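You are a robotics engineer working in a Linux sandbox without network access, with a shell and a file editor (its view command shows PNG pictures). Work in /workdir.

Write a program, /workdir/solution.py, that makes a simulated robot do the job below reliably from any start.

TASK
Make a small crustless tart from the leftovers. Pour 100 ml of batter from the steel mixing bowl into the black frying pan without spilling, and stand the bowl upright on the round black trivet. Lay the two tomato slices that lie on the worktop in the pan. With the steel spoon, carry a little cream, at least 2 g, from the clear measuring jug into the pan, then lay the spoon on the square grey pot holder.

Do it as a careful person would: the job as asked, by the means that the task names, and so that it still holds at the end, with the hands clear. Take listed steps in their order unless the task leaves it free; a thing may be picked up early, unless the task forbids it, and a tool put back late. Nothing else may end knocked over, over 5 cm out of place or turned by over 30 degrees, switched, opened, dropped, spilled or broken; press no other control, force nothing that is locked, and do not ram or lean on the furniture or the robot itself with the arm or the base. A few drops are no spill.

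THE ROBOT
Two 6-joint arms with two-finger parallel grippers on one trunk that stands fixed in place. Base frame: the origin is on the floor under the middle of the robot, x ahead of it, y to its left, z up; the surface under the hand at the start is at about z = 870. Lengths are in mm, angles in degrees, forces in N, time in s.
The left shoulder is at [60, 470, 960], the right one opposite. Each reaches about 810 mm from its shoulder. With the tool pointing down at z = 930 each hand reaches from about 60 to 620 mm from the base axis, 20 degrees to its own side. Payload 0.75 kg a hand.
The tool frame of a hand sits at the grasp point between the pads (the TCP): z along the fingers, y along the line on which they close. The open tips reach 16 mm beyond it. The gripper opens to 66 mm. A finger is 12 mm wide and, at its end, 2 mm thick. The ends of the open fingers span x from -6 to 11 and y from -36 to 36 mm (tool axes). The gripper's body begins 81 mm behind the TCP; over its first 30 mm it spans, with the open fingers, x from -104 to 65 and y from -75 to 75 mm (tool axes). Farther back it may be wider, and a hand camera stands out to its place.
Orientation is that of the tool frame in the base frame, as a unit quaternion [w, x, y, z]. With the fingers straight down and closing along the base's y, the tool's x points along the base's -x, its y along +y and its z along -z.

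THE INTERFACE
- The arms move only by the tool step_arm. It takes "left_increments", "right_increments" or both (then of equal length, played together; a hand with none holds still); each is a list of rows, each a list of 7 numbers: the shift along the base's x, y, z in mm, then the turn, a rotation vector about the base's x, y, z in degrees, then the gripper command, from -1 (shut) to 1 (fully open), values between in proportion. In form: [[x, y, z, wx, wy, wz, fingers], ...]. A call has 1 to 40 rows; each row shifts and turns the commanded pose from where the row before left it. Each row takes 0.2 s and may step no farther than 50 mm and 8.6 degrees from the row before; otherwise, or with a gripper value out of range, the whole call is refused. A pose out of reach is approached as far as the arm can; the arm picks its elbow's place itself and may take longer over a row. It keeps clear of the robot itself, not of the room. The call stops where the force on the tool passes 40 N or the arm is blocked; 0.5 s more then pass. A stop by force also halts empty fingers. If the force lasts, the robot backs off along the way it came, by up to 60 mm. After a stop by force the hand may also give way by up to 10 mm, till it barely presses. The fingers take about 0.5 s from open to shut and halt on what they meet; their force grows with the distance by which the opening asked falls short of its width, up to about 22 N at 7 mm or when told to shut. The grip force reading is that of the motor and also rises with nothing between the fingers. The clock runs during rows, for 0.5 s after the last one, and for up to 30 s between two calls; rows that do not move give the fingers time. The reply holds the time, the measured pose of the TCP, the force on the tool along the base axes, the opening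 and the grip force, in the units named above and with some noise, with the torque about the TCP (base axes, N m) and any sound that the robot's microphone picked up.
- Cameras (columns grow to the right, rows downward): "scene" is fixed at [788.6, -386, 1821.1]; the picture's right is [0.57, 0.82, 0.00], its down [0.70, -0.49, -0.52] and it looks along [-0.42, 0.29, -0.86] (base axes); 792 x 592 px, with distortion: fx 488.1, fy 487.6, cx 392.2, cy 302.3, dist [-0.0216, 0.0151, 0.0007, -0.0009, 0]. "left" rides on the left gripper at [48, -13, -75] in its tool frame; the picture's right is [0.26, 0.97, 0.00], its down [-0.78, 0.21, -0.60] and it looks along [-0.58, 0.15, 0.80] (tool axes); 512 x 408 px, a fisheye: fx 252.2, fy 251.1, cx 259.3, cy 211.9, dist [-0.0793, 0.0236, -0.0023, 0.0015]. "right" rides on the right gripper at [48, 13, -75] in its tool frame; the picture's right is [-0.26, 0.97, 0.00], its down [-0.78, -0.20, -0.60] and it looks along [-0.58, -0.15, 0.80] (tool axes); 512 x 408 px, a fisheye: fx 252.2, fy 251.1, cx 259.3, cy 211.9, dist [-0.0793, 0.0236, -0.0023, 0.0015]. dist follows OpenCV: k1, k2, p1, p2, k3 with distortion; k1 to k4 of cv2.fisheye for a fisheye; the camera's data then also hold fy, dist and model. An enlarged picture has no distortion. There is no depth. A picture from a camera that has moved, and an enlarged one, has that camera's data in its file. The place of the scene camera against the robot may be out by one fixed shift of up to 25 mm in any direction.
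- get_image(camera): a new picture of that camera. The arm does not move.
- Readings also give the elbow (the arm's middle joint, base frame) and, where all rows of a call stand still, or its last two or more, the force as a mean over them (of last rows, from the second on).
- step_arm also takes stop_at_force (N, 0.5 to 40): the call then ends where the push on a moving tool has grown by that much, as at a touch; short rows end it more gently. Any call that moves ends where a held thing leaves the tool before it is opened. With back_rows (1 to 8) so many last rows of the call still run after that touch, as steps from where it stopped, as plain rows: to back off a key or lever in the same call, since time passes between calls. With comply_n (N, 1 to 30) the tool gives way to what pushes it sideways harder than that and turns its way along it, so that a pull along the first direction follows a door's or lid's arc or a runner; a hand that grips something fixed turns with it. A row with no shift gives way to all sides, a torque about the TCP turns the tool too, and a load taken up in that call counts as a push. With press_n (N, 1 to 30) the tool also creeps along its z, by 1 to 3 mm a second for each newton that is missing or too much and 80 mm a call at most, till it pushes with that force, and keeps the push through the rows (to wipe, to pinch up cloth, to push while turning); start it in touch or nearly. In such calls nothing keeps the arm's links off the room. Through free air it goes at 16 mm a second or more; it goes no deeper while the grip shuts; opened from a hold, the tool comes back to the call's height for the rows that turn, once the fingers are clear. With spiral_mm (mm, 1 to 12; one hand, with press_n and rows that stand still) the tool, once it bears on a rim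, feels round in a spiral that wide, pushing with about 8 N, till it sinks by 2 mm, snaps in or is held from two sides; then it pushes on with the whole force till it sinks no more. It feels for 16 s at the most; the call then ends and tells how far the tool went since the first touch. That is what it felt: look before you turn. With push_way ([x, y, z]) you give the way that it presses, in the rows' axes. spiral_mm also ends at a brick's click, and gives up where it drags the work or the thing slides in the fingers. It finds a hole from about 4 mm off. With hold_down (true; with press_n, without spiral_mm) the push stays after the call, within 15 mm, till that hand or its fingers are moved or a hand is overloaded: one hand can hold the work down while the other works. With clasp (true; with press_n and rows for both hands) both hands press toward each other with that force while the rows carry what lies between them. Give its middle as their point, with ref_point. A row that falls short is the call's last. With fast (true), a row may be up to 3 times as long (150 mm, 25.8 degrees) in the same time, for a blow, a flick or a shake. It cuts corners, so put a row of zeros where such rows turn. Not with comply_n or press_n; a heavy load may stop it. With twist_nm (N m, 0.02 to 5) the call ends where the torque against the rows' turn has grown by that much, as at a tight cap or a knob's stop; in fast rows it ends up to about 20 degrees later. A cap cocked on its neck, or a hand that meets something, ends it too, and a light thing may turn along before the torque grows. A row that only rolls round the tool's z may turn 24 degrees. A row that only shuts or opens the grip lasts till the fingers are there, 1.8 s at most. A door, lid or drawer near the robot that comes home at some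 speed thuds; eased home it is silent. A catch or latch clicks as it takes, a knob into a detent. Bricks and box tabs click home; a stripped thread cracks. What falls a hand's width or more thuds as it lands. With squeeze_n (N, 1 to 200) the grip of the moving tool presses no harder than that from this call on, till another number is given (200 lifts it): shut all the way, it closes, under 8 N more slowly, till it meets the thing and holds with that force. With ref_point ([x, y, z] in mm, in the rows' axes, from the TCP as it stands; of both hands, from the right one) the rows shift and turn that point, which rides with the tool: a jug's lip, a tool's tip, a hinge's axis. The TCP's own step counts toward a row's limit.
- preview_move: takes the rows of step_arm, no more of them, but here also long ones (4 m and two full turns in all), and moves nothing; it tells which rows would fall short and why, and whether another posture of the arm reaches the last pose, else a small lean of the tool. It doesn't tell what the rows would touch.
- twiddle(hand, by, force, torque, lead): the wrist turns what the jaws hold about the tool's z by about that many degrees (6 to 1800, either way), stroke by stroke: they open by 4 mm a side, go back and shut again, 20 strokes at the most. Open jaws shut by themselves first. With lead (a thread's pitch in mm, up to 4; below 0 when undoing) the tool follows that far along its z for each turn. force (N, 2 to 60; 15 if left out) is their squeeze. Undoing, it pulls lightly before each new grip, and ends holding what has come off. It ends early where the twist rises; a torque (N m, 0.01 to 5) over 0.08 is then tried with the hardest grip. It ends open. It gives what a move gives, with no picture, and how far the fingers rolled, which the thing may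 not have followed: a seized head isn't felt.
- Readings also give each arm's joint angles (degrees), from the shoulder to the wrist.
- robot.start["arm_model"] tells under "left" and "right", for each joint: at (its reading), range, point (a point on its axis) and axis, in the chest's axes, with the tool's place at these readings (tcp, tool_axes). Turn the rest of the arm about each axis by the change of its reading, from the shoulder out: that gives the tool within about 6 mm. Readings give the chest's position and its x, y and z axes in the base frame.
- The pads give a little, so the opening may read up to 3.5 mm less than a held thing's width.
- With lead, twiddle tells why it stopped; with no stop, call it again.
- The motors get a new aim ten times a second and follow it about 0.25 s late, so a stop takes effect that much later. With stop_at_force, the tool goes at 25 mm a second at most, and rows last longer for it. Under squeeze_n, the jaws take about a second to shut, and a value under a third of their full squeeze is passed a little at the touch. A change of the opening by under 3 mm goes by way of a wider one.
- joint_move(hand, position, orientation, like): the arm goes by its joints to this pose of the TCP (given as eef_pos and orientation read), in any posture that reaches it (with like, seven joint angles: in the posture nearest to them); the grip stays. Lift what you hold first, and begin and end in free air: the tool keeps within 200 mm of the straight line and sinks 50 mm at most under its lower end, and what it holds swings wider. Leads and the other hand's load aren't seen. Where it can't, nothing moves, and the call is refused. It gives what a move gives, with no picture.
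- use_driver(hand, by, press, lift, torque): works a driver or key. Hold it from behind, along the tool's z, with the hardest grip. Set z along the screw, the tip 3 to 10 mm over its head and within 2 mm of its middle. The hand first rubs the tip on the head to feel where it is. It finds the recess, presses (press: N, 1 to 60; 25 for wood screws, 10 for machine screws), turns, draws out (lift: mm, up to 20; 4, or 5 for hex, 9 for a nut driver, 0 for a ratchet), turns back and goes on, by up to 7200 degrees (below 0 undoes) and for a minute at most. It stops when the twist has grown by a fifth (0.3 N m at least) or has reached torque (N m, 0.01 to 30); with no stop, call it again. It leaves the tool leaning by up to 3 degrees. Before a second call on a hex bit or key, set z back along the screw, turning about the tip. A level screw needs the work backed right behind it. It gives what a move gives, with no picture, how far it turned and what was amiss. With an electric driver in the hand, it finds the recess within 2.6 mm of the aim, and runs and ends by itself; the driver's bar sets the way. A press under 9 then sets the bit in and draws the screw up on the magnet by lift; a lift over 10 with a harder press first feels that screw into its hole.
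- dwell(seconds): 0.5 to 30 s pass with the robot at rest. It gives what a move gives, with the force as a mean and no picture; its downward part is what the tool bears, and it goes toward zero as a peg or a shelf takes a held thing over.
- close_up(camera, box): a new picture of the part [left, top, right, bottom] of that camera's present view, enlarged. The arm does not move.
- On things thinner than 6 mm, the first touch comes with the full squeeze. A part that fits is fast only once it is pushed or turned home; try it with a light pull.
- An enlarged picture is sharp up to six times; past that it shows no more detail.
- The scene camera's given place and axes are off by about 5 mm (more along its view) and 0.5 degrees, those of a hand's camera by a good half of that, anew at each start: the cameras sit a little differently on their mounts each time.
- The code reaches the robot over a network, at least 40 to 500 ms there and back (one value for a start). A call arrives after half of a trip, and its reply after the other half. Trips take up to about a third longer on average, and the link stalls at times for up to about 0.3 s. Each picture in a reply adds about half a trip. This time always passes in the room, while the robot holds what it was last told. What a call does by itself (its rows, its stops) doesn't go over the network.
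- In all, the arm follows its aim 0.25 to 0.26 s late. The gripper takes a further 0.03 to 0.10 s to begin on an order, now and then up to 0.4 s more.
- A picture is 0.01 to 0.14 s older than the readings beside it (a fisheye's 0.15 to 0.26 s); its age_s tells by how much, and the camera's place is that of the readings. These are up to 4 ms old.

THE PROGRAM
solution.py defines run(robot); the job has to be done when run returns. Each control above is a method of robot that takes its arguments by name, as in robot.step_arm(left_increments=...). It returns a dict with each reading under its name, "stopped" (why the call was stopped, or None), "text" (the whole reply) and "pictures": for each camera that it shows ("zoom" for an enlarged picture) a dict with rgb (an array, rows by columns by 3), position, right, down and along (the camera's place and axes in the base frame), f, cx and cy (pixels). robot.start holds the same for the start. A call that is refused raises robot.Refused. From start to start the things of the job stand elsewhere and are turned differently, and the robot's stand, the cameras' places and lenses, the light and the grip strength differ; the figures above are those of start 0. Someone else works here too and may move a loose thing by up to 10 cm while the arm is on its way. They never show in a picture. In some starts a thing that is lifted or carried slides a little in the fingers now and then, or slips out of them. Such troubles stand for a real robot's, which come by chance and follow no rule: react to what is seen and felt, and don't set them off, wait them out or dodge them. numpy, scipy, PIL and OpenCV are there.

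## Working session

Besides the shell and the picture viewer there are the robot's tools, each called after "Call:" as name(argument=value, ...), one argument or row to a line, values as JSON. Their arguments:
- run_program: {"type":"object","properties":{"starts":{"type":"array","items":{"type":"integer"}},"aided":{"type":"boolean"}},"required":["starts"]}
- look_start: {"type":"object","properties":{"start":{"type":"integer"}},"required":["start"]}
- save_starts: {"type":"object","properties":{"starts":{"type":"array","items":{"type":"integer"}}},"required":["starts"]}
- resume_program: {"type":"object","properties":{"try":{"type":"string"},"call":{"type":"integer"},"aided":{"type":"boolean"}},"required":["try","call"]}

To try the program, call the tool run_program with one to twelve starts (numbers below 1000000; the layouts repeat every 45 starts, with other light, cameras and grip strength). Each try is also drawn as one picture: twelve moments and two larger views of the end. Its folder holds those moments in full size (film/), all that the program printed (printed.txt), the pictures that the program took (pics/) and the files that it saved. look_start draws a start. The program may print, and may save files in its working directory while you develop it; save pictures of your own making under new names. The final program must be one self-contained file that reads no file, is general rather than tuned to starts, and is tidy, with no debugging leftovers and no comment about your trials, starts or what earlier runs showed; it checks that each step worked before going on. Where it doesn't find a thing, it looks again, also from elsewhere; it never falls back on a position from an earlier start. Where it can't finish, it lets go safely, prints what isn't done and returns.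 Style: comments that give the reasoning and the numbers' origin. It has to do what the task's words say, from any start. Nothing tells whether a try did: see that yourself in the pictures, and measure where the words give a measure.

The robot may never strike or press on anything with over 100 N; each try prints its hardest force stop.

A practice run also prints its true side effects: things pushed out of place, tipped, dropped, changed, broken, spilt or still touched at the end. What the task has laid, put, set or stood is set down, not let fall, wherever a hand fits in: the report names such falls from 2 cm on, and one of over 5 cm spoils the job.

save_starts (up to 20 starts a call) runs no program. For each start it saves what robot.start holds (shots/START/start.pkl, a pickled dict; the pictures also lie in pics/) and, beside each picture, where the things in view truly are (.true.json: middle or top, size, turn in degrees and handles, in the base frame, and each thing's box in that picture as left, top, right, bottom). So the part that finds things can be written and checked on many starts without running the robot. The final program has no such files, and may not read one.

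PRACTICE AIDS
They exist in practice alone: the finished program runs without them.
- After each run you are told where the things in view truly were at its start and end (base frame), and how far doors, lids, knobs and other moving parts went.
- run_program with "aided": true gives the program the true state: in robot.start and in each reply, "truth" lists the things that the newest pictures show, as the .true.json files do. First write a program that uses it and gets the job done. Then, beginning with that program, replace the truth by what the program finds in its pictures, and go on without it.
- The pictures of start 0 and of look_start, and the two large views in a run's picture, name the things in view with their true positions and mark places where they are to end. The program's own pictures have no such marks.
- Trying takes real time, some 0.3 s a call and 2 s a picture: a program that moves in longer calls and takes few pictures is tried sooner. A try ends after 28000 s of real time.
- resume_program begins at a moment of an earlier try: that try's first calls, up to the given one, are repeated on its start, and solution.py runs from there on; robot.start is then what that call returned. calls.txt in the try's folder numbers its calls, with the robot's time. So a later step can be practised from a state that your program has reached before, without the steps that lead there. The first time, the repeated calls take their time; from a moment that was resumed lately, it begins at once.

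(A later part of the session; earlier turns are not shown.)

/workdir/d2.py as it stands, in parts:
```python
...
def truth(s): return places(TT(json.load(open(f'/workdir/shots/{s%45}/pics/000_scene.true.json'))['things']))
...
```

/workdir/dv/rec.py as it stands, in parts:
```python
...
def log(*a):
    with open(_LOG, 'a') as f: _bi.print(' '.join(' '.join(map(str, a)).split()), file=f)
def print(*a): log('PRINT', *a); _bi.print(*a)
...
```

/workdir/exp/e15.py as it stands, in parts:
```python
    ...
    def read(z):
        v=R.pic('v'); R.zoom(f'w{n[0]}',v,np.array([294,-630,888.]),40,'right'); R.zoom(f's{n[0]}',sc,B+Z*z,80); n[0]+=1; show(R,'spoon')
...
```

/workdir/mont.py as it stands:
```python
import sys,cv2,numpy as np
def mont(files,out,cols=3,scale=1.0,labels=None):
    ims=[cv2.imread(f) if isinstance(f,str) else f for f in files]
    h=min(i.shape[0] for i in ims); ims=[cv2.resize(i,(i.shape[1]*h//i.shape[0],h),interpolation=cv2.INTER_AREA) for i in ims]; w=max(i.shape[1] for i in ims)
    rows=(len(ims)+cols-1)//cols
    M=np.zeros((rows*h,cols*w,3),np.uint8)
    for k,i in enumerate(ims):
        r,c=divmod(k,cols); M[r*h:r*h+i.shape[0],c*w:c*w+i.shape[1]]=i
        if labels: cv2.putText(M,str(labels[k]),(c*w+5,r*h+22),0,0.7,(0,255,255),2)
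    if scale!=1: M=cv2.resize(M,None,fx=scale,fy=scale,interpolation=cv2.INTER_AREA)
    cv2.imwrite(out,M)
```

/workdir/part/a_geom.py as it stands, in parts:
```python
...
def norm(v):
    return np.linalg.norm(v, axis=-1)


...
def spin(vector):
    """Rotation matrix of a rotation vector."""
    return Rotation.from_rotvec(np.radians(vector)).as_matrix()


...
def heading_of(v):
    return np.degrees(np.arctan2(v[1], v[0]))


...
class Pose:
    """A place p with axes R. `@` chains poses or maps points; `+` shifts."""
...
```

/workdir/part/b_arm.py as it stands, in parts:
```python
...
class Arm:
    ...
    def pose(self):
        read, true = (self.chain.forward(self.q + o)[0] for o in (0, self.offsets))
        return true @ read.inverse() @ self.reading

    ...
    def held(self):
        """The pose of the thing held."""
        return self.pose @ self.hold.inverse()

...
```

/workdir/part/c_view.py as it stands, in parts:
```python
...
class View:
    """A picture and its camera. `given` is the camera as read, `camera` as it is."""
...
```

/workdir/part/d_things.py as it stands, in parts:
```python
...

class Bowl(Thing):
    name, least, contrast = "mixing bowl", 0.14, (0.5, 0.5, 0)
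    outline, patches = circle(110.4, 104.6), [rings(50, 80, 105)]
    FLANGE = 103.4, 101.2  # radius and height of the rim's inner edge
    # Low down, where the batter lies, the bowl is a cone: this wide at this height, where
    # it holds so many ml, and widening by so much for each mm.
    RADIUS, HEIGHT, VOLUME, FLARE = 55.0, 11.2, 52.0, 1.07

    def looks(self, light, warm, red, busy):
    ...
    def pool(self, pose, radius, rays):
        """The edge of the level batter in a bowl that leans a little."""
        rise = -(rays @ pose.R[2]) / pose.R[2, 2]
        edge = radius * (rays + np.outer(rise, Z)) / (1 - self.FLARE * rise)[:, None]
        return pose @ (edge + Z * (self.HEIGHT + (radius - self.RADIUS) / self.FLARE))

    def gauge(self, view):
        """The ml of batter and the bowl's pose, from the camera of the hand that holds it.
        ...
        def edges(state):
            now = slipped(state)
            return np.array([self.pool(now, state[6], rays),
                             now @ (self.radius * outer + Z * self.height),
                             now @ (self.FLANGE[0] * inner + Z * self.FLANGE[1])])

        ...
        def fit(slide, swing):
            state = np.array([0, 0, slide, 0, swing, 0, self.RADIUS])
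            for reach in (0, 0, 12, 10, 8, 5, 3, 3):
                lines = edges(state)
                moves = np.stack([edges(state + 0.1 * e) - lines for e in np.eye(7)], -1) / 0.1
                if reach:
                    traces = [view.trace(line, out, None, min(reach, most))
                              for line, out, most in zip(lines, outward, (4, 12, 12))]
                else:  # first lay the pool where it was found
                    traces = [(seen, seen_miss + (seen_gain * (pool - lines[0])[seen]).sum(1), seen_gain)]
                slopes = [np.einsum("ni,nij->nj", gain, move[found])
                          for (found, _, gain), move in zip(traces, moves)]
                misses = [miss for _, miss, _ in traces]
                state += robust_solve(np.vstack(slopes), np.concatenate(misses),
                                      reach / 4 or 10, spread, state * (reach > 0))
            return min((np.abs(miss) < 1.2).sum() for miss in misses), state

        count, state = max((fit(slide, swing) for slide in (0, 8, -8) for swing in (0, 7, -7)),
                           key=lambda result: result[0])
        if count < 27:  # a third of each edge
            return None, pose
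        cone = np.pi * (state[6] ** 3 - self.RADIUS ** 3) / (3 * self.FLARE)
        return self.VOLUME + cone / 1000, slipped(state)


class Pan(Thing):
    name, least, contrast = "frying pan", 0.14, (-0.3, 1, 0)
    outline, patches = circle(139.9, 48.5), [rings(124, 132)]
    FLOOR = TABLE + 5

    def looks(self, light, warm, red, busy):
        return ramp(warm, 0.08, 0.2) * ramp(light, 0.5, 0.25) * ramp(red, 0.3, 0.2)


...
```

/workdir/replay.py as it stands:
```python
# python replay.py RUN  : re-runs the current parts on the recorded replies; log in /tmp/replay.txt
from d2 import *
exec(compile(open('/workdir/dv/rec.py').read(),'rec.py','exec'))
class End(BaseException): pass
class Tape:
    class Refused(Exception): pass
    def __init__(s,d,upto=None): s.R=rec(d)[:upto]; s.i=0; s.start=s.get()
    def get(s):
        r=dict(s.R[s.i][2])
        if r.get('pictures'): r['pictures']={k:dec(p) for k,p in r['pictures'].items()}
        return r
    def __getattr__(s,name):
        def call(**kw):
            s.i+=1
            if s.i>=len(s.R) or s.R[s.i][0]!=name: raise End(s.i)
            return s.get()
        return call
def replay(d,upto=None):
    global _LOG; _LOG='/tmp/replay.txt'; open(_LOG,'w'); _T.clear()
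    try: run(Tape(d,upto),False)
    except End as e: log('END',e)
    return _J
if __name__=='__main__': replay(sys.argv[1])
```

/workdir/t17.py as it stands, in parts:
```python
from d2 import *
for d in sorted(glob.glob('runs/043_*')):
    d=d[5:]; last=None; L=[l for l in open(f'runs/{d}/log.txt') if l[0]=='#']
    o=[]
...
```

```bash
cd /workdir && nproc
cat > t15.py <<'E'
import os; os.environ['OMP_NUM_THREADS']='1'
import replay as RP
from replay import *
from multiprocessing import Pool
def one(d):
    G=[]; g0=RP.Bowl.gauge
    def g(self,v):
        a=type('A',(),dict(pose=v.arm.pose,held=v.arm.held))(); r=g0(self,v); w=RP._cp.copy(v); w.arm=None; G.append((d,w.__dict__,a.pose.__dict__,a.held.__dict__,r[0])); return r
    RP.Bowl.gauge=g
    n=max(i for i,l in enumerate(l for l in open(f'runs/{d}/log.txt') if l[0]=='#') if 'gauge' in l)
    replay(d,n+2); RP.Bowl.gauge=g0
    return G
if __name__=='__main__':
    G=sum(Pool(4).map(one,[d[5:] for d in sorted(glob.glob('runs/043_*'))]),[])
    pickle.dump(G,open('v/G2.pkl','wb')); print(len(G))
E
time python t15.py
cat > t16.py <<'E'
import os; os.environ['OMP_NUM_THREADS']='1'
from d2 import *
src=open('part/d_things.py').read(); src=src[src.index('class Bowl'):src.index('class Pan')].replace("        if count <","        global LL; LL=count,state,CC[tuple(state)],pool.mean(0)-pose.p,norm(pool[0]-pool.mean(0)),edges(state)\n        if count <").replace("            return min((","            CC[tuple(state)]=[int((np.abs(miss) < 1.2).sum()) for miss in misses]\n            return min((")
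CC={}; exec(src); ims=[]
for d,vd,p,h,r0 in pickle.load(open('v/G2.pkl','rb')):
    v=View.__new__(View); v.__dict__.update(vd); p,h=Pose(p['p'],p['R']),Pose(h['p'],h['R'])
    v.arm=type('A',(),dict(pose=p,held=h))(); t0=time.time(); r=Bowl().gauge(v)[0]
    print(d[-3:],r0 and round(r0,1),r and round(r,1),LL[2],LL[1],LL[3],round(LL[4]),round(time.time()-t0,1))
E
time python t16.py
```

```text
2
Poured 102 ml of batter.
Poured 109 ml of batter.
Poured 98 ml of batter.
Poured 100 ml of batter.
Poured 101 ml of batter.
Poured 106 ml of batter.
Poured 117 ml of batter.
Poured 111 ml of batter.
Poured 113 ml of batter.
Poured 114 ml of batter.
Trouble: the batter in the bowl can't be gauged.
Trouble: the batter in the bowl can't be gauged.
Trouble: the batter in the bowl can't be gauged.
Poured 101 ml of batter.
46
101 152.4 152.4 [55, 47, 62] [-0.   3.4 -0.8 -0.1  0.3  1.9 64.6] [ 7.9  4.  16. ] 67 0.4
101 73.8 73.8 [60, 51, 59] [ 0.  -0.3  0.3 -0.4  0.1 -0.  57.4] [-4.1 -0.  16. ] 55 0.3
101 52.9 52.9 [65, 41, 58] [-0.  -0.   0.4 -0.1  0.4  0.4 55.1] [-4. -2. 16.] 53 0.3
104 154.0 154.0 [60, 52, 55] [-0.1  2.3 -0.  -0.7 -0.4  1.2 64.7] [ 8.  4. 16.] 68 0.3
104 106.5 106.5 [64, 44, 56] [ 0.   0.3 -0.7  0.7  2.5  0.5 60.6] [-2.  -0.1 16. ] 60 0.3
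104 36.8 36.8 [70, 46, 51] [ 0.  -0.2  0.4 -0.3 -0.1  0.3 53.2] [-4.  -4.1 16. ] 51 0.3
107 152.1 152.1 [63, 48, 46] [-0.   3.6 -0.8 -0.1  0.3  0.8 64.5] [ 7.9  3.9 16. ] 68 0.3
107 73.5 73.5 [61, 49, 50] [ 0.1 -0.1  0.  -0.4 -0.3 -0.1 57.3] [-2.1 -2.2 16. ] 57 0.4
107 57.0 57.0 [66, 48, 48] [-0.   0.4 -0.3  0.1 -0.   0.  55.6] [-3.9 -2.1 16. ] 54 0.3
107 50.5 50.5 [66, 49, 50] [ 0.  -0.4  0.2 -0.  -0.  -0.1 54.8] [-6.  -4.1 16. ] 53 0.3
110 153.4 153.4 [61, 49, 50] [-0.1  3.2 -2.  -0.   0.1 -0.3 64.6] [ 5.7  6.  16. ] 68 0.3
110 111.6 111.6 [66, 48, 58] [-0.3 -1.8 -0.7 -3.1  3.1 -3.3 61. ] [-1.8  8.2 16. ] 64 0.3
110 39.2 39.2 [69, 44, 57] [-0.  -0.   0.4 -0.6  0.9 -0.8 53.5] [-6.  0. 16.] 51 0.3
113 154.5 154.5 [55, 45, 57] [-0.   3.4 -2.4  0.   0.4  1.3 64.7] [ 5.9  6.  16. ] 67 0.3
113 81.4 81.4 [61, 52, 55] [ 0.   0.   0.  -0.5  0.7 -0.2 58.1] [-2.1 -0.1 16. ] 58 0.4
113 53.2 53.2 [68, 43, 61] [ 0.  -0.7  0.4 -0.2  0.4  0.4 55.1] [-4.2 -4.2 16. ] 53 0.4
118 None None [41, 18, 22] [  0.1   1.2   4.6  -3.8 -11.6  -6.3  61.5] [ 5.9  6.  16. ] 68 0.3
118 None None [39, 18, 24] [ -0.1   1.7   3.1  -3.1 -12.6  -7.   61.4] [ 6.  6. 16.] 67 0.4
118 153.6 153.6 [63, 49, 58] [ 0.1  4.3 -2.   0.5  0.7  0.8 64.6] [ 6.   5.9 16. ] 67 0.3
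118 96.8 96.8 [75, 48, 59] [ 0.  -1.2 -0.1 -2.4  2.3 -2.5 59.6] [-4.   3.9 16. ] 61 0.3
118 42.8 42.8 [74, 48, 57] [-0.  -0.2 -0.1 -0.5  0.3 -1.  53.9] [-5.9 -2.  16. ] 52 0.4
122 None None [55, 14, 30] [-0.  -0.6  2.8  7.3  2.7 -2.3 59.1] [-17.9  -6.   16. ] 54 0.3
122 None None [28, 14, 20] [  0.1   3.2  -4.6   9.1  -8.7 -12.7  60. ] [-14.1  -4.1  16. ] 56 0.3
122 None None [31, 16, 22] [ 0.2 -2.   0.9  6.6  7.   1.4 59. ] [-14.   -4.1  16. ] 56 0.3
122 None None [40, 14, 26] [  0.1   2.8  -2.4   5.5  -8.7 -10.4  56.1] [-14.1  -1.9  16. ] 56 0.4
122 None None [56, 18, 58] [ 0.3  2.9 -2.4  8.3 -0.1 -3.6 60.3] [-14.  -4.  16.] 57 0.3
122 None None [57, 20, 62] [ 0.6  2.6 -1.8  8.2  0.  -3.4 60.4] [-14.  -4.  16.] 57 0.4
122 None None [57, 10, 54] [ 0.2  3.  -2.3  7.7  0.1 -3.5 60.4] [-12.  -2.  16.] 57 0.3
122 None None [41, 20, 20] [-0.5 -0.9 15.6 -4.6 -8.8 -7.5 61.6] [-3.9  3.9 16. ] 62 0.4
122 None None [39, 22, 24] [ -0.9  -1.4  17.1  -4.8 -10.3  -8.   61. ] [-6.   3.9 16. ] 62 0.4
125 153.0 153.0 [60, 45, 58] [-0.   2.8 -2.2  0.   0.7 -0.  64.6] [ 3.8  4.  16. ] 69 0.4
125 94.2 94.2 [73, 45, 58] [-0.2 -1.2 -0.4 -3.2  2.9 -3.8 59.4] [-4.1  7.9 16. ] 63 0.4
125 43.9 43.9 [74, 47, 57] [-0.  -0.6 -0.3 -0.2  0.1 -0.3 54.1] [-3.9 -2.  16. ] 52 0.4
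129 None None [23, 21, 20] [ -0.    2.3   2.7   1.1 -13.8  -8.3  64. ] [ 1.6  3.8 16. ] 66 0.3
129 150.4 150.4 [56, 48, 47] [ 0.2  5.1 -3.   1.9  0.7  0.3 64.4] [ 6.  4. 16.] 67 0.4
129 69.5 69.5 [61, 50, 52] [ 0.  -0.2  0.1 -0.2  0.3 -0.1 56.9] [-4.   0.1 16. ] 56 0.3
129 44.5 44.5 [69, 46, 50] [-0.  -0.2  0.1  0.1 -0.3 -0.1 54.1] [-3.8 -2.  16. ] 52 0.3
133 154.9 154.9 [55, 45, 55] [-0.   2.4 -3.5  0.4  1.7  0.4 64.8] [ 3.7  4.  16. ] 68 0.3
133 105.4 105.4 [59, 43, 47] [-0.5 -1.7 -0.5 -3.   3.5 -4.1 60.4] [-6.1  5.9 16. ] 63 0.3
133 42.3 42.3 [69, 41, 50] [ 0.   0.3 -0.3 -0.2  0.3 -0.1 53.9] [-4.1 -2.2 16. ] 52 0.4
136 153.5 153.5 [63, 49, 61] [-0.1  0.4 -2.3  0.4 -0.1 -2.5 64.6] [-2.3  3.9 16. ] 67 0.3
136 96.4 96.4 [64, 48, 61] [ 0.  -0.1 -0.7 -0.8  0.8 -0.6 59.6] [-0.  -0.1 16. ] 60 0.3
136 55.6 55.6 [63, 49, 57] [-0.  -0.1  0.5 -0.2  1.1  0.4 55.4] [-4.1 -2.2 16. ] 54 0.3
139 153.5 153.5 [55, 43, 57] [ 0.1  2.3 -2.2  2.4  0.7 -1.  64.6] [-0.2  1.9 16. ] 66 0.4
139 73.8 73.8 [60, 50, 61] [-0.1 -0.3 -1.2  0.   3.6  0.  57.3] [-6.  0. 16.] 57 0.4
139 52.6 52.6 [68, 47, 57] [ 0.   0.3 -0.1 -0.2  0.2 -0.2 55.1] [-3.9 -2.1 16. ] 53 0.3
real	0m41.112s
user	1m13.869s
sys	0m2.983s

real	0m16.460s
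user	0m15.077s
sys	0m1.248s
```

```bash
cd /workdir && cat > t18.py <<'E'
from d2 import *
import re
pat=sys.argv[1]; M={}
for d in sorted(glob.glob(f'runs/{pat}_*')):
    for l in open(d+'/log.txt'):
        m=re.search(r'^#(\d+) \S+ (\S+) (\w)\d+ \[(.*?)\].* F (\S+) ',l)
        if m:
            F=norm(np.array(m.group(5).split(','),float)); k='/'.join(m.group(2).split('/')[:2])
            M.setdefault(k,[]).append((round(F),d[-3:],m.group(1)))
for k,v in M.items():
    v.sort(reverse=True)
    if v[0][0]>24: print(k,v[:5])
E
python t18.py 043; grep -H MOVED runs/043*/log.txt | grep -E "big|small" | cut -c15-120 | sed 's/\.0//g' | awk -F/ '!s[$1]++'; python - <<'E'
from d2 import *
for s in range(45):
    t=truth(s); print(s,*[f"{k[:3]}{t[k][:2].round().astype(int)}" for k in ('pan','trivet','big','small')],end=' | ' if s%2==0 else '\n')
E
```

```text
survey/look_round [(30, '133', '34'), (30, '113', '34'), (30, '101', '34'), (30, '101', '15'), (29, '139', '34')]
pour_batter/gauge [(31, '139', '60'), (31, '110', '60'), (30, '136', '60'), (30, '133', '60'), (30, '118', '84')]
pour_batter/pour_portion [(33, '104', '68'), (31, '139', '64'), (31, '104', '64'), (30, '139', '68'), (30, '104', '81')]
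stand_bowl [(30, '118', '104'), (28, '107', '110'), (27, '104', '96'), (26, '125', '98'), (23, '113', '96')]
stand_bowl/park [(26, '139', '117'), (25, '110', '125'), (22, '136', '121'), (21, '129', '126'), (17, '125', '125')]
stand_bowl/settle [(31, '110', '102'), (30, '139', '102'), (27, '139', '103'), (24, '118', '111'), (24, '113', '103')]
stand_bowl/touch_down [(30, '110', '108'), (29, '110', '113'), (29, '110', '112'), (28, '110', '114'), (27, '110', '111')]
lay_slice/take_slice [(33, '125', '184'), (29, '113', '206'), (28, '125', '142'), (28, '110', '132'), (28, '110', '131')]
lay_slice/settle [(31, '110', '144'), (27, '118', '221'), (26, '118', '222'), (26, '110', '148'), (24, '129', '149')]
lay_slice/park [(25, '118', '233'), (24, '110', '158'), (21, '129', '160'), (14, '139', '156'), (14, '125', '229')]
lay_slice/locate [(31, '139', '293'), (31, '101', '252'), (30, '133', '199'), (30, '101', '185'), (29, '139', '226')]
101/log.txt:MOVED small [482, -95, 949] [527, -71, 878] -64 180
104/log.txt:MOVED small [277, -8, 873] [288, 4, 873] -154 0
107/log.txt:MOVED big [532, -94, 947] [529, -97, 878] 30 0
110/log.txt:MOVED small [583, -93, 944] [582, -93, 878] 63 0
113/log.txt:MOVED big [488, -94, 949] [434, -1, 895] -142 51
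118/log.txt:MOVED small [487, -43, 951] [501, -60, 888] 97 174
125/log.txt:MOVED big [483, -91, 950] [448, -70, 890] 37 33
129/log.txt:MOVED small [585, -96, 948] [580, -100, 878] -103 0
133/log.txt:MOVED small [534, -95, 953] [533, -97, 878] -116 0
136/log.txt:MOVED big [351, -72, 873] [363, -55, 873] -21 0
139/log.txt:MOVED small [536, -94, 951] [568, -37, 1103] -174 84
0 pan[490 -30] tri[ 600 -290] big[286 -58] sma[261  63] | 1 pan[540 -30] tri[ 679 -289] big[351 -72] sma[349  12]
2 pan[490 -30] tri[ 638 -287] big[ 289 -156] sma[259  -4] | 3 pan[590 -30] tri[ 723 -285] big[387 -81] sma[406  21]
4 pan[540 -30] tri[ 703 -285] big[ 347 -151] sma[325 -29] | 5 pan[490 -30] tri[ 657 -291] big[ 299 -108] sma[291  10]
6 pan[540 -30] tri[ 650 -290] big[353 -74] sma[307  54] | 7 pan[490 -30] tri[ 632 -287] big[ 279 -130] sma[275 -29]
8 pan[490 -30] tri[ 651 -296] big[298 -81] sma[261  26] | 9 pan[490 -30] tri[ 600 -290] big[ 274 -174] sma[ 267 -100]
10 pan[490 -30] tri[ 600 -290] big[ 289 -148] sma[304 -79] | 11 pan[490 -30] tri[ 600 -290] big[ 289 -154] sma[298 -17]
12 pan[490 -30] tri[ 600 -290] big[ 269 -114] sma[304 -18] | 13 pan[490 -30] tri[ 600 -290] big[ 261 -134] sma[281 -21]
14 pan[490  20] tri[ 600 -240] big[ 294 -102] sma[277  -8] | 15 pan[540 -30] tri[ 650 -290] big[ 322 -153] sma[327  10]
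16 pan[490 -30] tri[ 600 -290] big[ 292 -196] sma[257 -57] | 17 pan[540 -30] tri[ 650 -290] big[356 -47] sma[310  55]
18 pan[490 -30] tri[ 600 -290] big[ 309 -125] sma[299   0] | 19 pan[590 -30] tri[ 700 -290] big[ 391 -218] sma[376 -91]
20 pan[590 -30] tri[ 700 -290] big[388 -58] sma[390  78] | 21 pan[490 -30] tri[ 652 -278] big[297 -68] sma[266  26]
22 pan[490 -30] tri[ 600 -290] big[ 292 -147] sma[284  67] | 23 pan[490 -30] tri[ 665 -292] big[ 280 -168] sma[296 -76]
24 pan[590 -30] tri[ 700 -290] big[360 -87] sma[406   6] | 25 pan[490 -30] tri[ 622 -286] big[ 290 -180] sma[ 281 -102]
26 pan[490 -30] tri[ 589 -286] big[ 266 -140] sma[262  80] | 27 pan[540 -30] tri[ 650 -290] big[ 347 -120] sma[356  14]
28 pan[490  20] tri[ 600 -240] big[303 -82] sma[261   1] | 29 pan[490 -30] tri[ 600 -290] big[ 296 -138] sma[264   2]
30 pan[490 -30] tri[ 600 -290] big[269 -51] sma[273  80] | 31 pan[490 -30] tri[ 668 -285] big[ 274 -105] sma[279  69]
32 pan[490 -30] tri[ 623 -292] big[ 299 -116] sma[307  46] | 33 pan[490 -30] tri[ 600 -290] big[ 290 -140] sma[288 -22]
34 pan[490 -30] tri[ 623 -275] big[304 -48] sma[296  21] | 35 pan[490 -30] tri[ 600 -290] big[ 282 -153] sma[315   9]
36 pan[590 -30] tri[ 743 -295] big[386 -69] sma[362  14] | 37 pan[490 -30] tri[ 600 -290] big[ 264 -149] sma[262 -45]
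38 pan[590 -30] tri[ 700 -290] big[ 412 -147] sma[363  -4] | 39 pan[590 -30] tri[ 700 -290] big[ 390 -180] sma[ 388 -108]
40 pan[540  20] tri[ 650 -240] big[328 -58] sma[348 130] | 41 pan[540 -30] tri[ 650 -290] big[350 -81] sma[356  15]
42 pan[540 -30] tri[ 650 -290] big[338 -46] sma[319  43] | 43 pan[540 -30] tri[ 650 -290] big[351 -60] sma[329  60]
44 pan[540 -30] tri[ 650 -290] big[325 -84] sma[314  36] | 
```

```bash
cd /workdir && cat dry.py; cat exp/e18.py | head -70
```

```text
# kinematic dry run with true places
from d2 import *
from multiprocessing import Pool
import io,contextlib,traceback
class Fake:
    class Refused(Exception): pass
    def __init__(s,n):
        s.start={k:v for k,v in start(n).items() if k!='pictures'}; s.r=dict(s.start); s.r['stopped']=None; s.A={k:Arm(None,s.r,k) for k in('left','right')}; s.t=0; s.n=0; s.worst={}
    def put(s,k,q):
        p=s.A[k].chain.forward(q)[0]; s.r[k+'_joint angles']=np.insert(q,2,0); s.r[k+'_eef_pos']=p.p; s.r[k+'_orientation']=np.roll(Rotation.from_matrix(p.R).as_quat(),1)
        j=s.job; a=getattr(j,k); o=j.left if k=='right' else j.right
        den=lambda B:np.vstack([np.linspace(b[:,None],b[None],3).reshape(-1,3) for b in B])
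        P=p@den(hand_blocks(a.width)[2:]); who='/'.join(f.name for f in traceback.extract_stack() if f.filename.endswith('f_job.py') and f.name not in('do','attempt','<lambda>'))
        def w(key,v,lim):
            if v<lim: s.worst[who+':'+key]=min(s.worst.get(who+':'+key,1e9),round(v))
        w('body',j.clearance(P),15); w('q5',abs(q[4]),12); w('wall',650-np.vstack([P,p.back(200).p+40*Y])[:,1].max(),10)
        F=p@np.vstack(hand_blocks(a.width)[:2])
        if a.load and a.load is not j.jug: w('load',j.clearance(a.held@np.vstack([a.load.outline]+([circle(50),circle(75,30)] if a.load is j.bowl else [])),j.pan if a.load is not j.bowl else j.trivet) if 'scoop' not in who else 99,8)
        oP=np.vstack([o.pose@np.vstack(hand_blocks(o.width)),o.pose.back(200).p]); w('arms',norm(np.vstack([P,F])[:,None]-oP).min(),45)
        if o.load is j.spoon and a.load is None and s.swing: w('spoon',norm(np.vstack([P,F])[:,None]-o.held@o.load.outline).min(),45)
    def step_arm(s,**kw):
        s.n+=1; s.swing=any(f.name=='swing' for f in traceback.extract_stack())
        for k,a in s.A.items():
            for row in kw.get(k+'_increments',[]):
                assert norm(np.array(row[:3]))<=50 and norm(np.array(row[3:6]))<=8.6
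                q,m=a.chain.solve(a.reading.stepped(np.array(row[:6])),a.q); s.t+=.2
                if m>2 or abs(q-a.q).max()>30: print('JUMP',k,round(m),a.q,q,[f.name for f in traceback.extract_stack()][-7:-3])
                s.put(k,q); w=(row[6]+1)*33; s.r[k+'_gripper_width']=w if w>0 else (40 if kw.get('squeeze_n')==8 or s.r[k+'_gripper_width']==40 else 6)
        s.t+=.8; return s.r
    def joint_move(s,hand,like,**kw): s.put(hand,np.delete(like,2)); return s.r
    def dwell(s,seconds): s.t+=seconds; return s.r
def dry(a):
    n,seed=a; f=Fake(n); j=f.job=Job(f); T=truth(n); out=io.StringIO(); N=dict(bowl=j.bowl,pan=j.pan,trivet=j.trivet,jug=j.jug,big=j.slices[0],small=j.slices[1],holder=j.holder,spoon=j.spoon); note=''
    for k,t in N.items(): t.pose=Pose(np.r_[T[k][:2],870],spin(Z*T[k][2]*(k in('jug','holder','spoon'))))
    if seed:
        g=np.random.default_rng(seed*100+n); k=list(N)[(n+seed)%8]; t=N[k]; p0=t.pose
        for _ in range(200):
            d=g.uniform(40,100)*way(g.uniform(0,360)); t.pose=p0+d; P=t.pose@t.outline
            if j.clearance(P*[1,1,0],t)>3 and t.pose.p[0]>250+t.radius*.5 and P[:,1].max()<640: break
        else: t.pose=p0
        note=f'{k}{d[:2].round()}'
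    j.survey=lambda:None; j.locate=lambda *a:None; j.look=lambda *a,**k:None; j.spot=lambda *a:True; j.check_spoon=lambda *a:None; j.check_cream=lambda *a:True
    V=iter([152,80,53]); j.bowl.gauge=lambda v:(next(V),j.right.held); j.bowl.find=lambda *a:True
    j.find_in_pan=lambda p,v:apart(p.pose.p,j.pan.pose.p)<100
    for arm in j.arms:
        def rel(o,arm=arm):
            if arm.load: arm.load.pose=arm.held
            Arm.release(arm,o)
        arm.release=rel; arm.touch_down=lambda p,arm=arm:arm.move(p+13*Z,p)
    pc=j.plan_cream; pl=[]
    def plan():
        r=pc(); pl.append(f"hd{r[0].heading+180:.0f} mv{apart(r[0].p,j.jug.pose.p):.0f} lean{180-r[1].tilt:.0f} turn{spin_of((r[0]@r[1]).R@(j.jug.pose@r[2]).R.T)[2]:.0f}"); return r
    j.plan_cream=plan
    with contextlib.redirect_stdout(out):
        try: j.do()
        except Exception: print(traceback.format_exc()[-400:])
    o=out.getvalue().replace('Poured 99 ml of batter.\n','').replace('The tart is made.\n','')
    return n,note,round(f.t),pl[-1:],f.worst,' '.join(dict.fromkeys(o.split('\n')))[:330]
if __name__=='__main__':
    seed=int(sys.argv[1]); S=eval(sys.argv[2]) if len(sys.argv)>2 else range(45)
    with Pool() as p:
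        for r in p.map(dry,[(n,seed) for n in S]):
            if seed==0 or r[4] or r[5]: print(*r)
def run(robot):
    L,R=Arm(robot,'left'),Arm(robot,'right'); sc=L.pic('sc','scene'); pan=np.array([490,-30,0.])
    R.cp=R.p-[.7,-.9,-10.8]; R.cR=from_rotvec([1.1,-.5,.3])@R.R; L.cp=L.p-[.3,1.4,1.5]
    J0=np.array([440,231,0.]); hd=82; u=-turn(Z,hd)@X; J=pan+[-12,266,0]; LEAN=30; TURN=55
    W=lambda *w:[order(R,*rsp(J+u*d+Z*z,frame(hd,p))) for d,z,p in w]
    R.go(R.cp-Z*20-R.R[:,2]*120); R.path(W((230,1040,12)),v=25,w=5); show(R,'spoon'); R.pic('r0')
    def jp(f,al,up=0):
        p,Q=jugpose(J0+(J-J0)*f,turn(Z,TURN*(1-f))@u,al,LEAN); return p+Z*up,Q
    p,Gj=jp(0,0); z=Gj[:,2]; L.g=.5
    to(L,p-z*100,Gj); L.pic('j0'); to(L,p-z*50,Gj,2); L.pic('j1'); L.go(L.cp+z*50,v=8); L.go(L.cp+order(L,p,Gj)[0]-L.p)
    L.grip(12); L.grip(0); show(L,'jug'); L.pic('j2')
    to(L,*jp(0,0,25),v=5); show(L,'jug')
    L.path([order(L,*jp(f,0,25)) for f in np.linspace(0,1,8)[1:]],v=8,w=4); show(L,'jug')
    to(L,*jp(1,0,0),v=4); show(L,'jug')
    L.path([order(L,*jp(1,a)) for a in np.linspace(0,49,11)[1:]],v=6,w=2); show(L,'jug'); L.pic('j3'); R.pic('r1'); R.zoom('js',sc,J+u*120+Z*950,160)
    for k in range(2):
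        R.path(W((190,1000,12),(90,985,15),(35,958,19),(30,922,25)),v=15,w=3); show(R,'spoon'); L.pic(f'a{k}')
        R.path(W((45,982,12),(80,992,12),(190,992,12)),v=20,w=6); show(R,'spoon'); L.pic(f'b{k}'); R.zoom(f'c{k}',sc,J+u*190+Z*950,130)
        R.path(W((220,950,20),(225,905,35),(230,900,48)),v=15,w=5); robot.dwell(seconds=2); show(R,'spoon'); R.zoom(f'd{k}',sc,J+u*190+Z*900,130)
        R.path(W((220,980,20)),v=25,w=7)
    R.path(W((230,1040,12)))
    L.path([order(L,*jp(1,a)) for a in np.linspace(49,0,11)[1:]],v=6,w=2); show(L,'jug')
    to(L,*jp(1,0,25),v=5); L.path([order(L,*jp(f,0,25)) for f in np.linspace(1,0,8)[1:]],v=8,w=4); to(L,*jp(0,0,-8),v=4); show(L,'jug')
    L.grip(12); L.grip(40); L.go(L.cp-L.R[:,2]*90,v=10); show(L,'jug')
    H=np.array([340,120,1060.]); Q=frame(40,15); z=(Q@G)[:,2]
    to(L,H-z*80,Q@G); to(R,H+Q@HOLD-(Q@FLAT)[:,2]*120,Q@FLAT); to(R,H+Q@HOLD,Q@FLAT,1); show(R,'spoon')
    to(L,H-z*40,Q@G,1); L.pic('e0'); L.go(L.cp+z*40,v=8); L.grip(0); R.grip(43); R.go(R.cp-R.R[:,2]*70); show(L,'spoon')
    c=np.array([370,448,882.]); Q=frame(0,0); p=c+Q@X*18+Z*20
    to(L,[260,200,1090],Q@G); to(L,p+Z*200,Q@G); L.pic('e1'); to(L,p+Z*25,Q@G,1); show(L,'spoon'); L.go(L.cp-Z*15,v=4); touch(L); show(L,'spoon'); L.grip(12); L.grip(30); L.go(L.cp+Z*150,v=15); show(L,'spoon'); L.pic('e2'); L.zoom('e3',sc,c,130)
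```

```bash
cd /workdir && cat > t19.py <<'E'
from d2 import *
import re
for d in sorted(glob.glob(f'runs/{sys.argv[1]}_*')):
    L=open(d+'/log.txt').read().split('\n'); f=None
    P=lambda l:np.array(re.search(r' \w\d+ \[(.*?)\]',l).group(1).split(),float)
    for i,l in enumerate(L):
        if l.startswith('FIND slice') and 'NO' not in l: f=np.r_[np.array(re.search(r'\[(.*?)\]',l).group(1).split(),float),870]; fl=l
        if 'take_slice/touch_down/relax' in l:
            side=l.split()[3][0]; b=heading_of(f-[60,470 if side=='l' else -470,0]); R=spin(Z*b)
            j=i+1
            while 'take/grip' in L[j+1]: j+=1
            held=next((x for x in L[j:j+12] if x.startswith('HELD')),'')
            print(d[-3:],side,l.split()[0],f'b{b:.0f}',*[(P(L[k])-f)@R for k in (i-1,i,j)],re.search(r' w\S+',L[j]).group(0),re.search(r'err\[.*?\]',fl).group(0),held[11:].split('yaw')[0],held[-6:])
E
python t19.py 043
```

```text
101 r #152 b62 [-3.1  1.2 18.2] [-3.6  1.2 18.4] [-6.9 -5.1 18.2]  w39.2 err[ 5.5 -0.7 0. ] err[5.7 1. 1.9]   16/17
104 r #143 b65 [-3.7 -0.7 17.1] [-5.  -0.3 17.4] [-7.7 -5.8 17.3]  w27.5 err[-3.1 -1.6 0. ]  
104 r #172 b64 [-5.2 -0.6 17.6] [-5.3 -0.4 17.7] [-4.  -1.2 18. ]  w39.1 err[-2.7 -2.2 0. ] err[-3.6 2.2 2.8]  lt 8/7
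107 r #165 b56 [-3.3  1.  16.6] [-4.6  1.3 17.3] [-8.  -2.8 17. ]  w46.9 err[-9.3 -0.6 0. ] err[-10.7 -0.4 -1.1]   15/16
110 r #141 b59 [-3.9 -0.  16.2] [-4.5 -0.1 16.5] [-4.9 -8.3 16.4]  w39.2 err[-1.8 -1.8 0. ] err[-5.7 -2.9 -0.6]   14/12
113 r #145 b53 [-4.2 -1.2 17.3] [-5.3 -1.3 17.7] [-7.8 -4.3 17.8]  w46.9 err[ 3.4 -0.6 0. ] err[ 0.3 -1.5 -0.7]   15/16
118 r #154 b67 [-4.  -0.1 17.4] [-5.1  0.1 18.2] [-6.7 -6.  18.2]  w39.1 err[-2. 1.6 0. ] err[-3.9 1.1 -1. ]   16/17
118 l #216 b-54 [-4.2  0.1 16.9] [-5.4  0.1 17.2] [-8.2  3.6 17.2]  w39.0 err[-2.6 1.4 0. ] err[-3.1 6.4 -2. ]  15/164
125 r #143 b55 [-3.2 -0.  16.7] [-3.8  0.5 16.3] [-4.6  0.8 16.9]  w47.0 err[0.4 0.8 0. ] err[ 0.1 -0.6 -1.7]   16/16
125 r #185 b45 [-3.5 -0.1 16.6] [-5.3  1.4 17.1] [-6.6  2.  17.1]  w0.0 err[-41.9 8.7 -29. ]  
125 r #211 b46 [-4.3 -0.7 16.4] [-5.4  0.1 16.5] [-6.7 -0.5 16.7]  w46.4 err[0.2 1.6 0. ] err[-1.9 -2.7 -1.7]  15/164
129 r #143 b48 [-3.3 -2.3 18.4] [-4.1 -2.1 18.3] [-5.8 -1.9 18.4]  w39.0 err[ 1.3 -0.6 0. ] err[ 0.4 -0.9 1.5]   15/16
133 r #144 b63 [-3.4 -0.3 18.5] [-4.3  0.1 17.9] [-5.5 -6.5 17.7]  w39.2 err[-1.3 1.9 0. ] err[-2.1 6.2 -0.6]   16/16
136 r #138 b54 [-3.6 -0.5 17.4] [-4.3 -0.2 17.8] [-7.4 -0.4 17.3]  w0.1 err[-1.9 -3.1 0. ]  
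136 r #166 b54 [-6.1  4.1 18.4] [-6.7  4.6 18.1] [-9.1  4.9 18.8]  w0.0 err[-3.3 -2.7 0. ]  
136 r #198 b53 [-3.   1.5 17.7] [-3.4  1.8 17.8] [-5.1 -2.  17.7]  w47.1 err[-2.1 -3. 0. ] err[-2.6 -3.4 0.7]   15/13
139 r #138 b59 [-3.3  0.5 17.6] [-5.   0.9 17.4] [-6.7 -3.5 17.8]  w39.2 err[-5.3 -4.2 0. ] err[-7.9 -7. -1.9]   16/17
```

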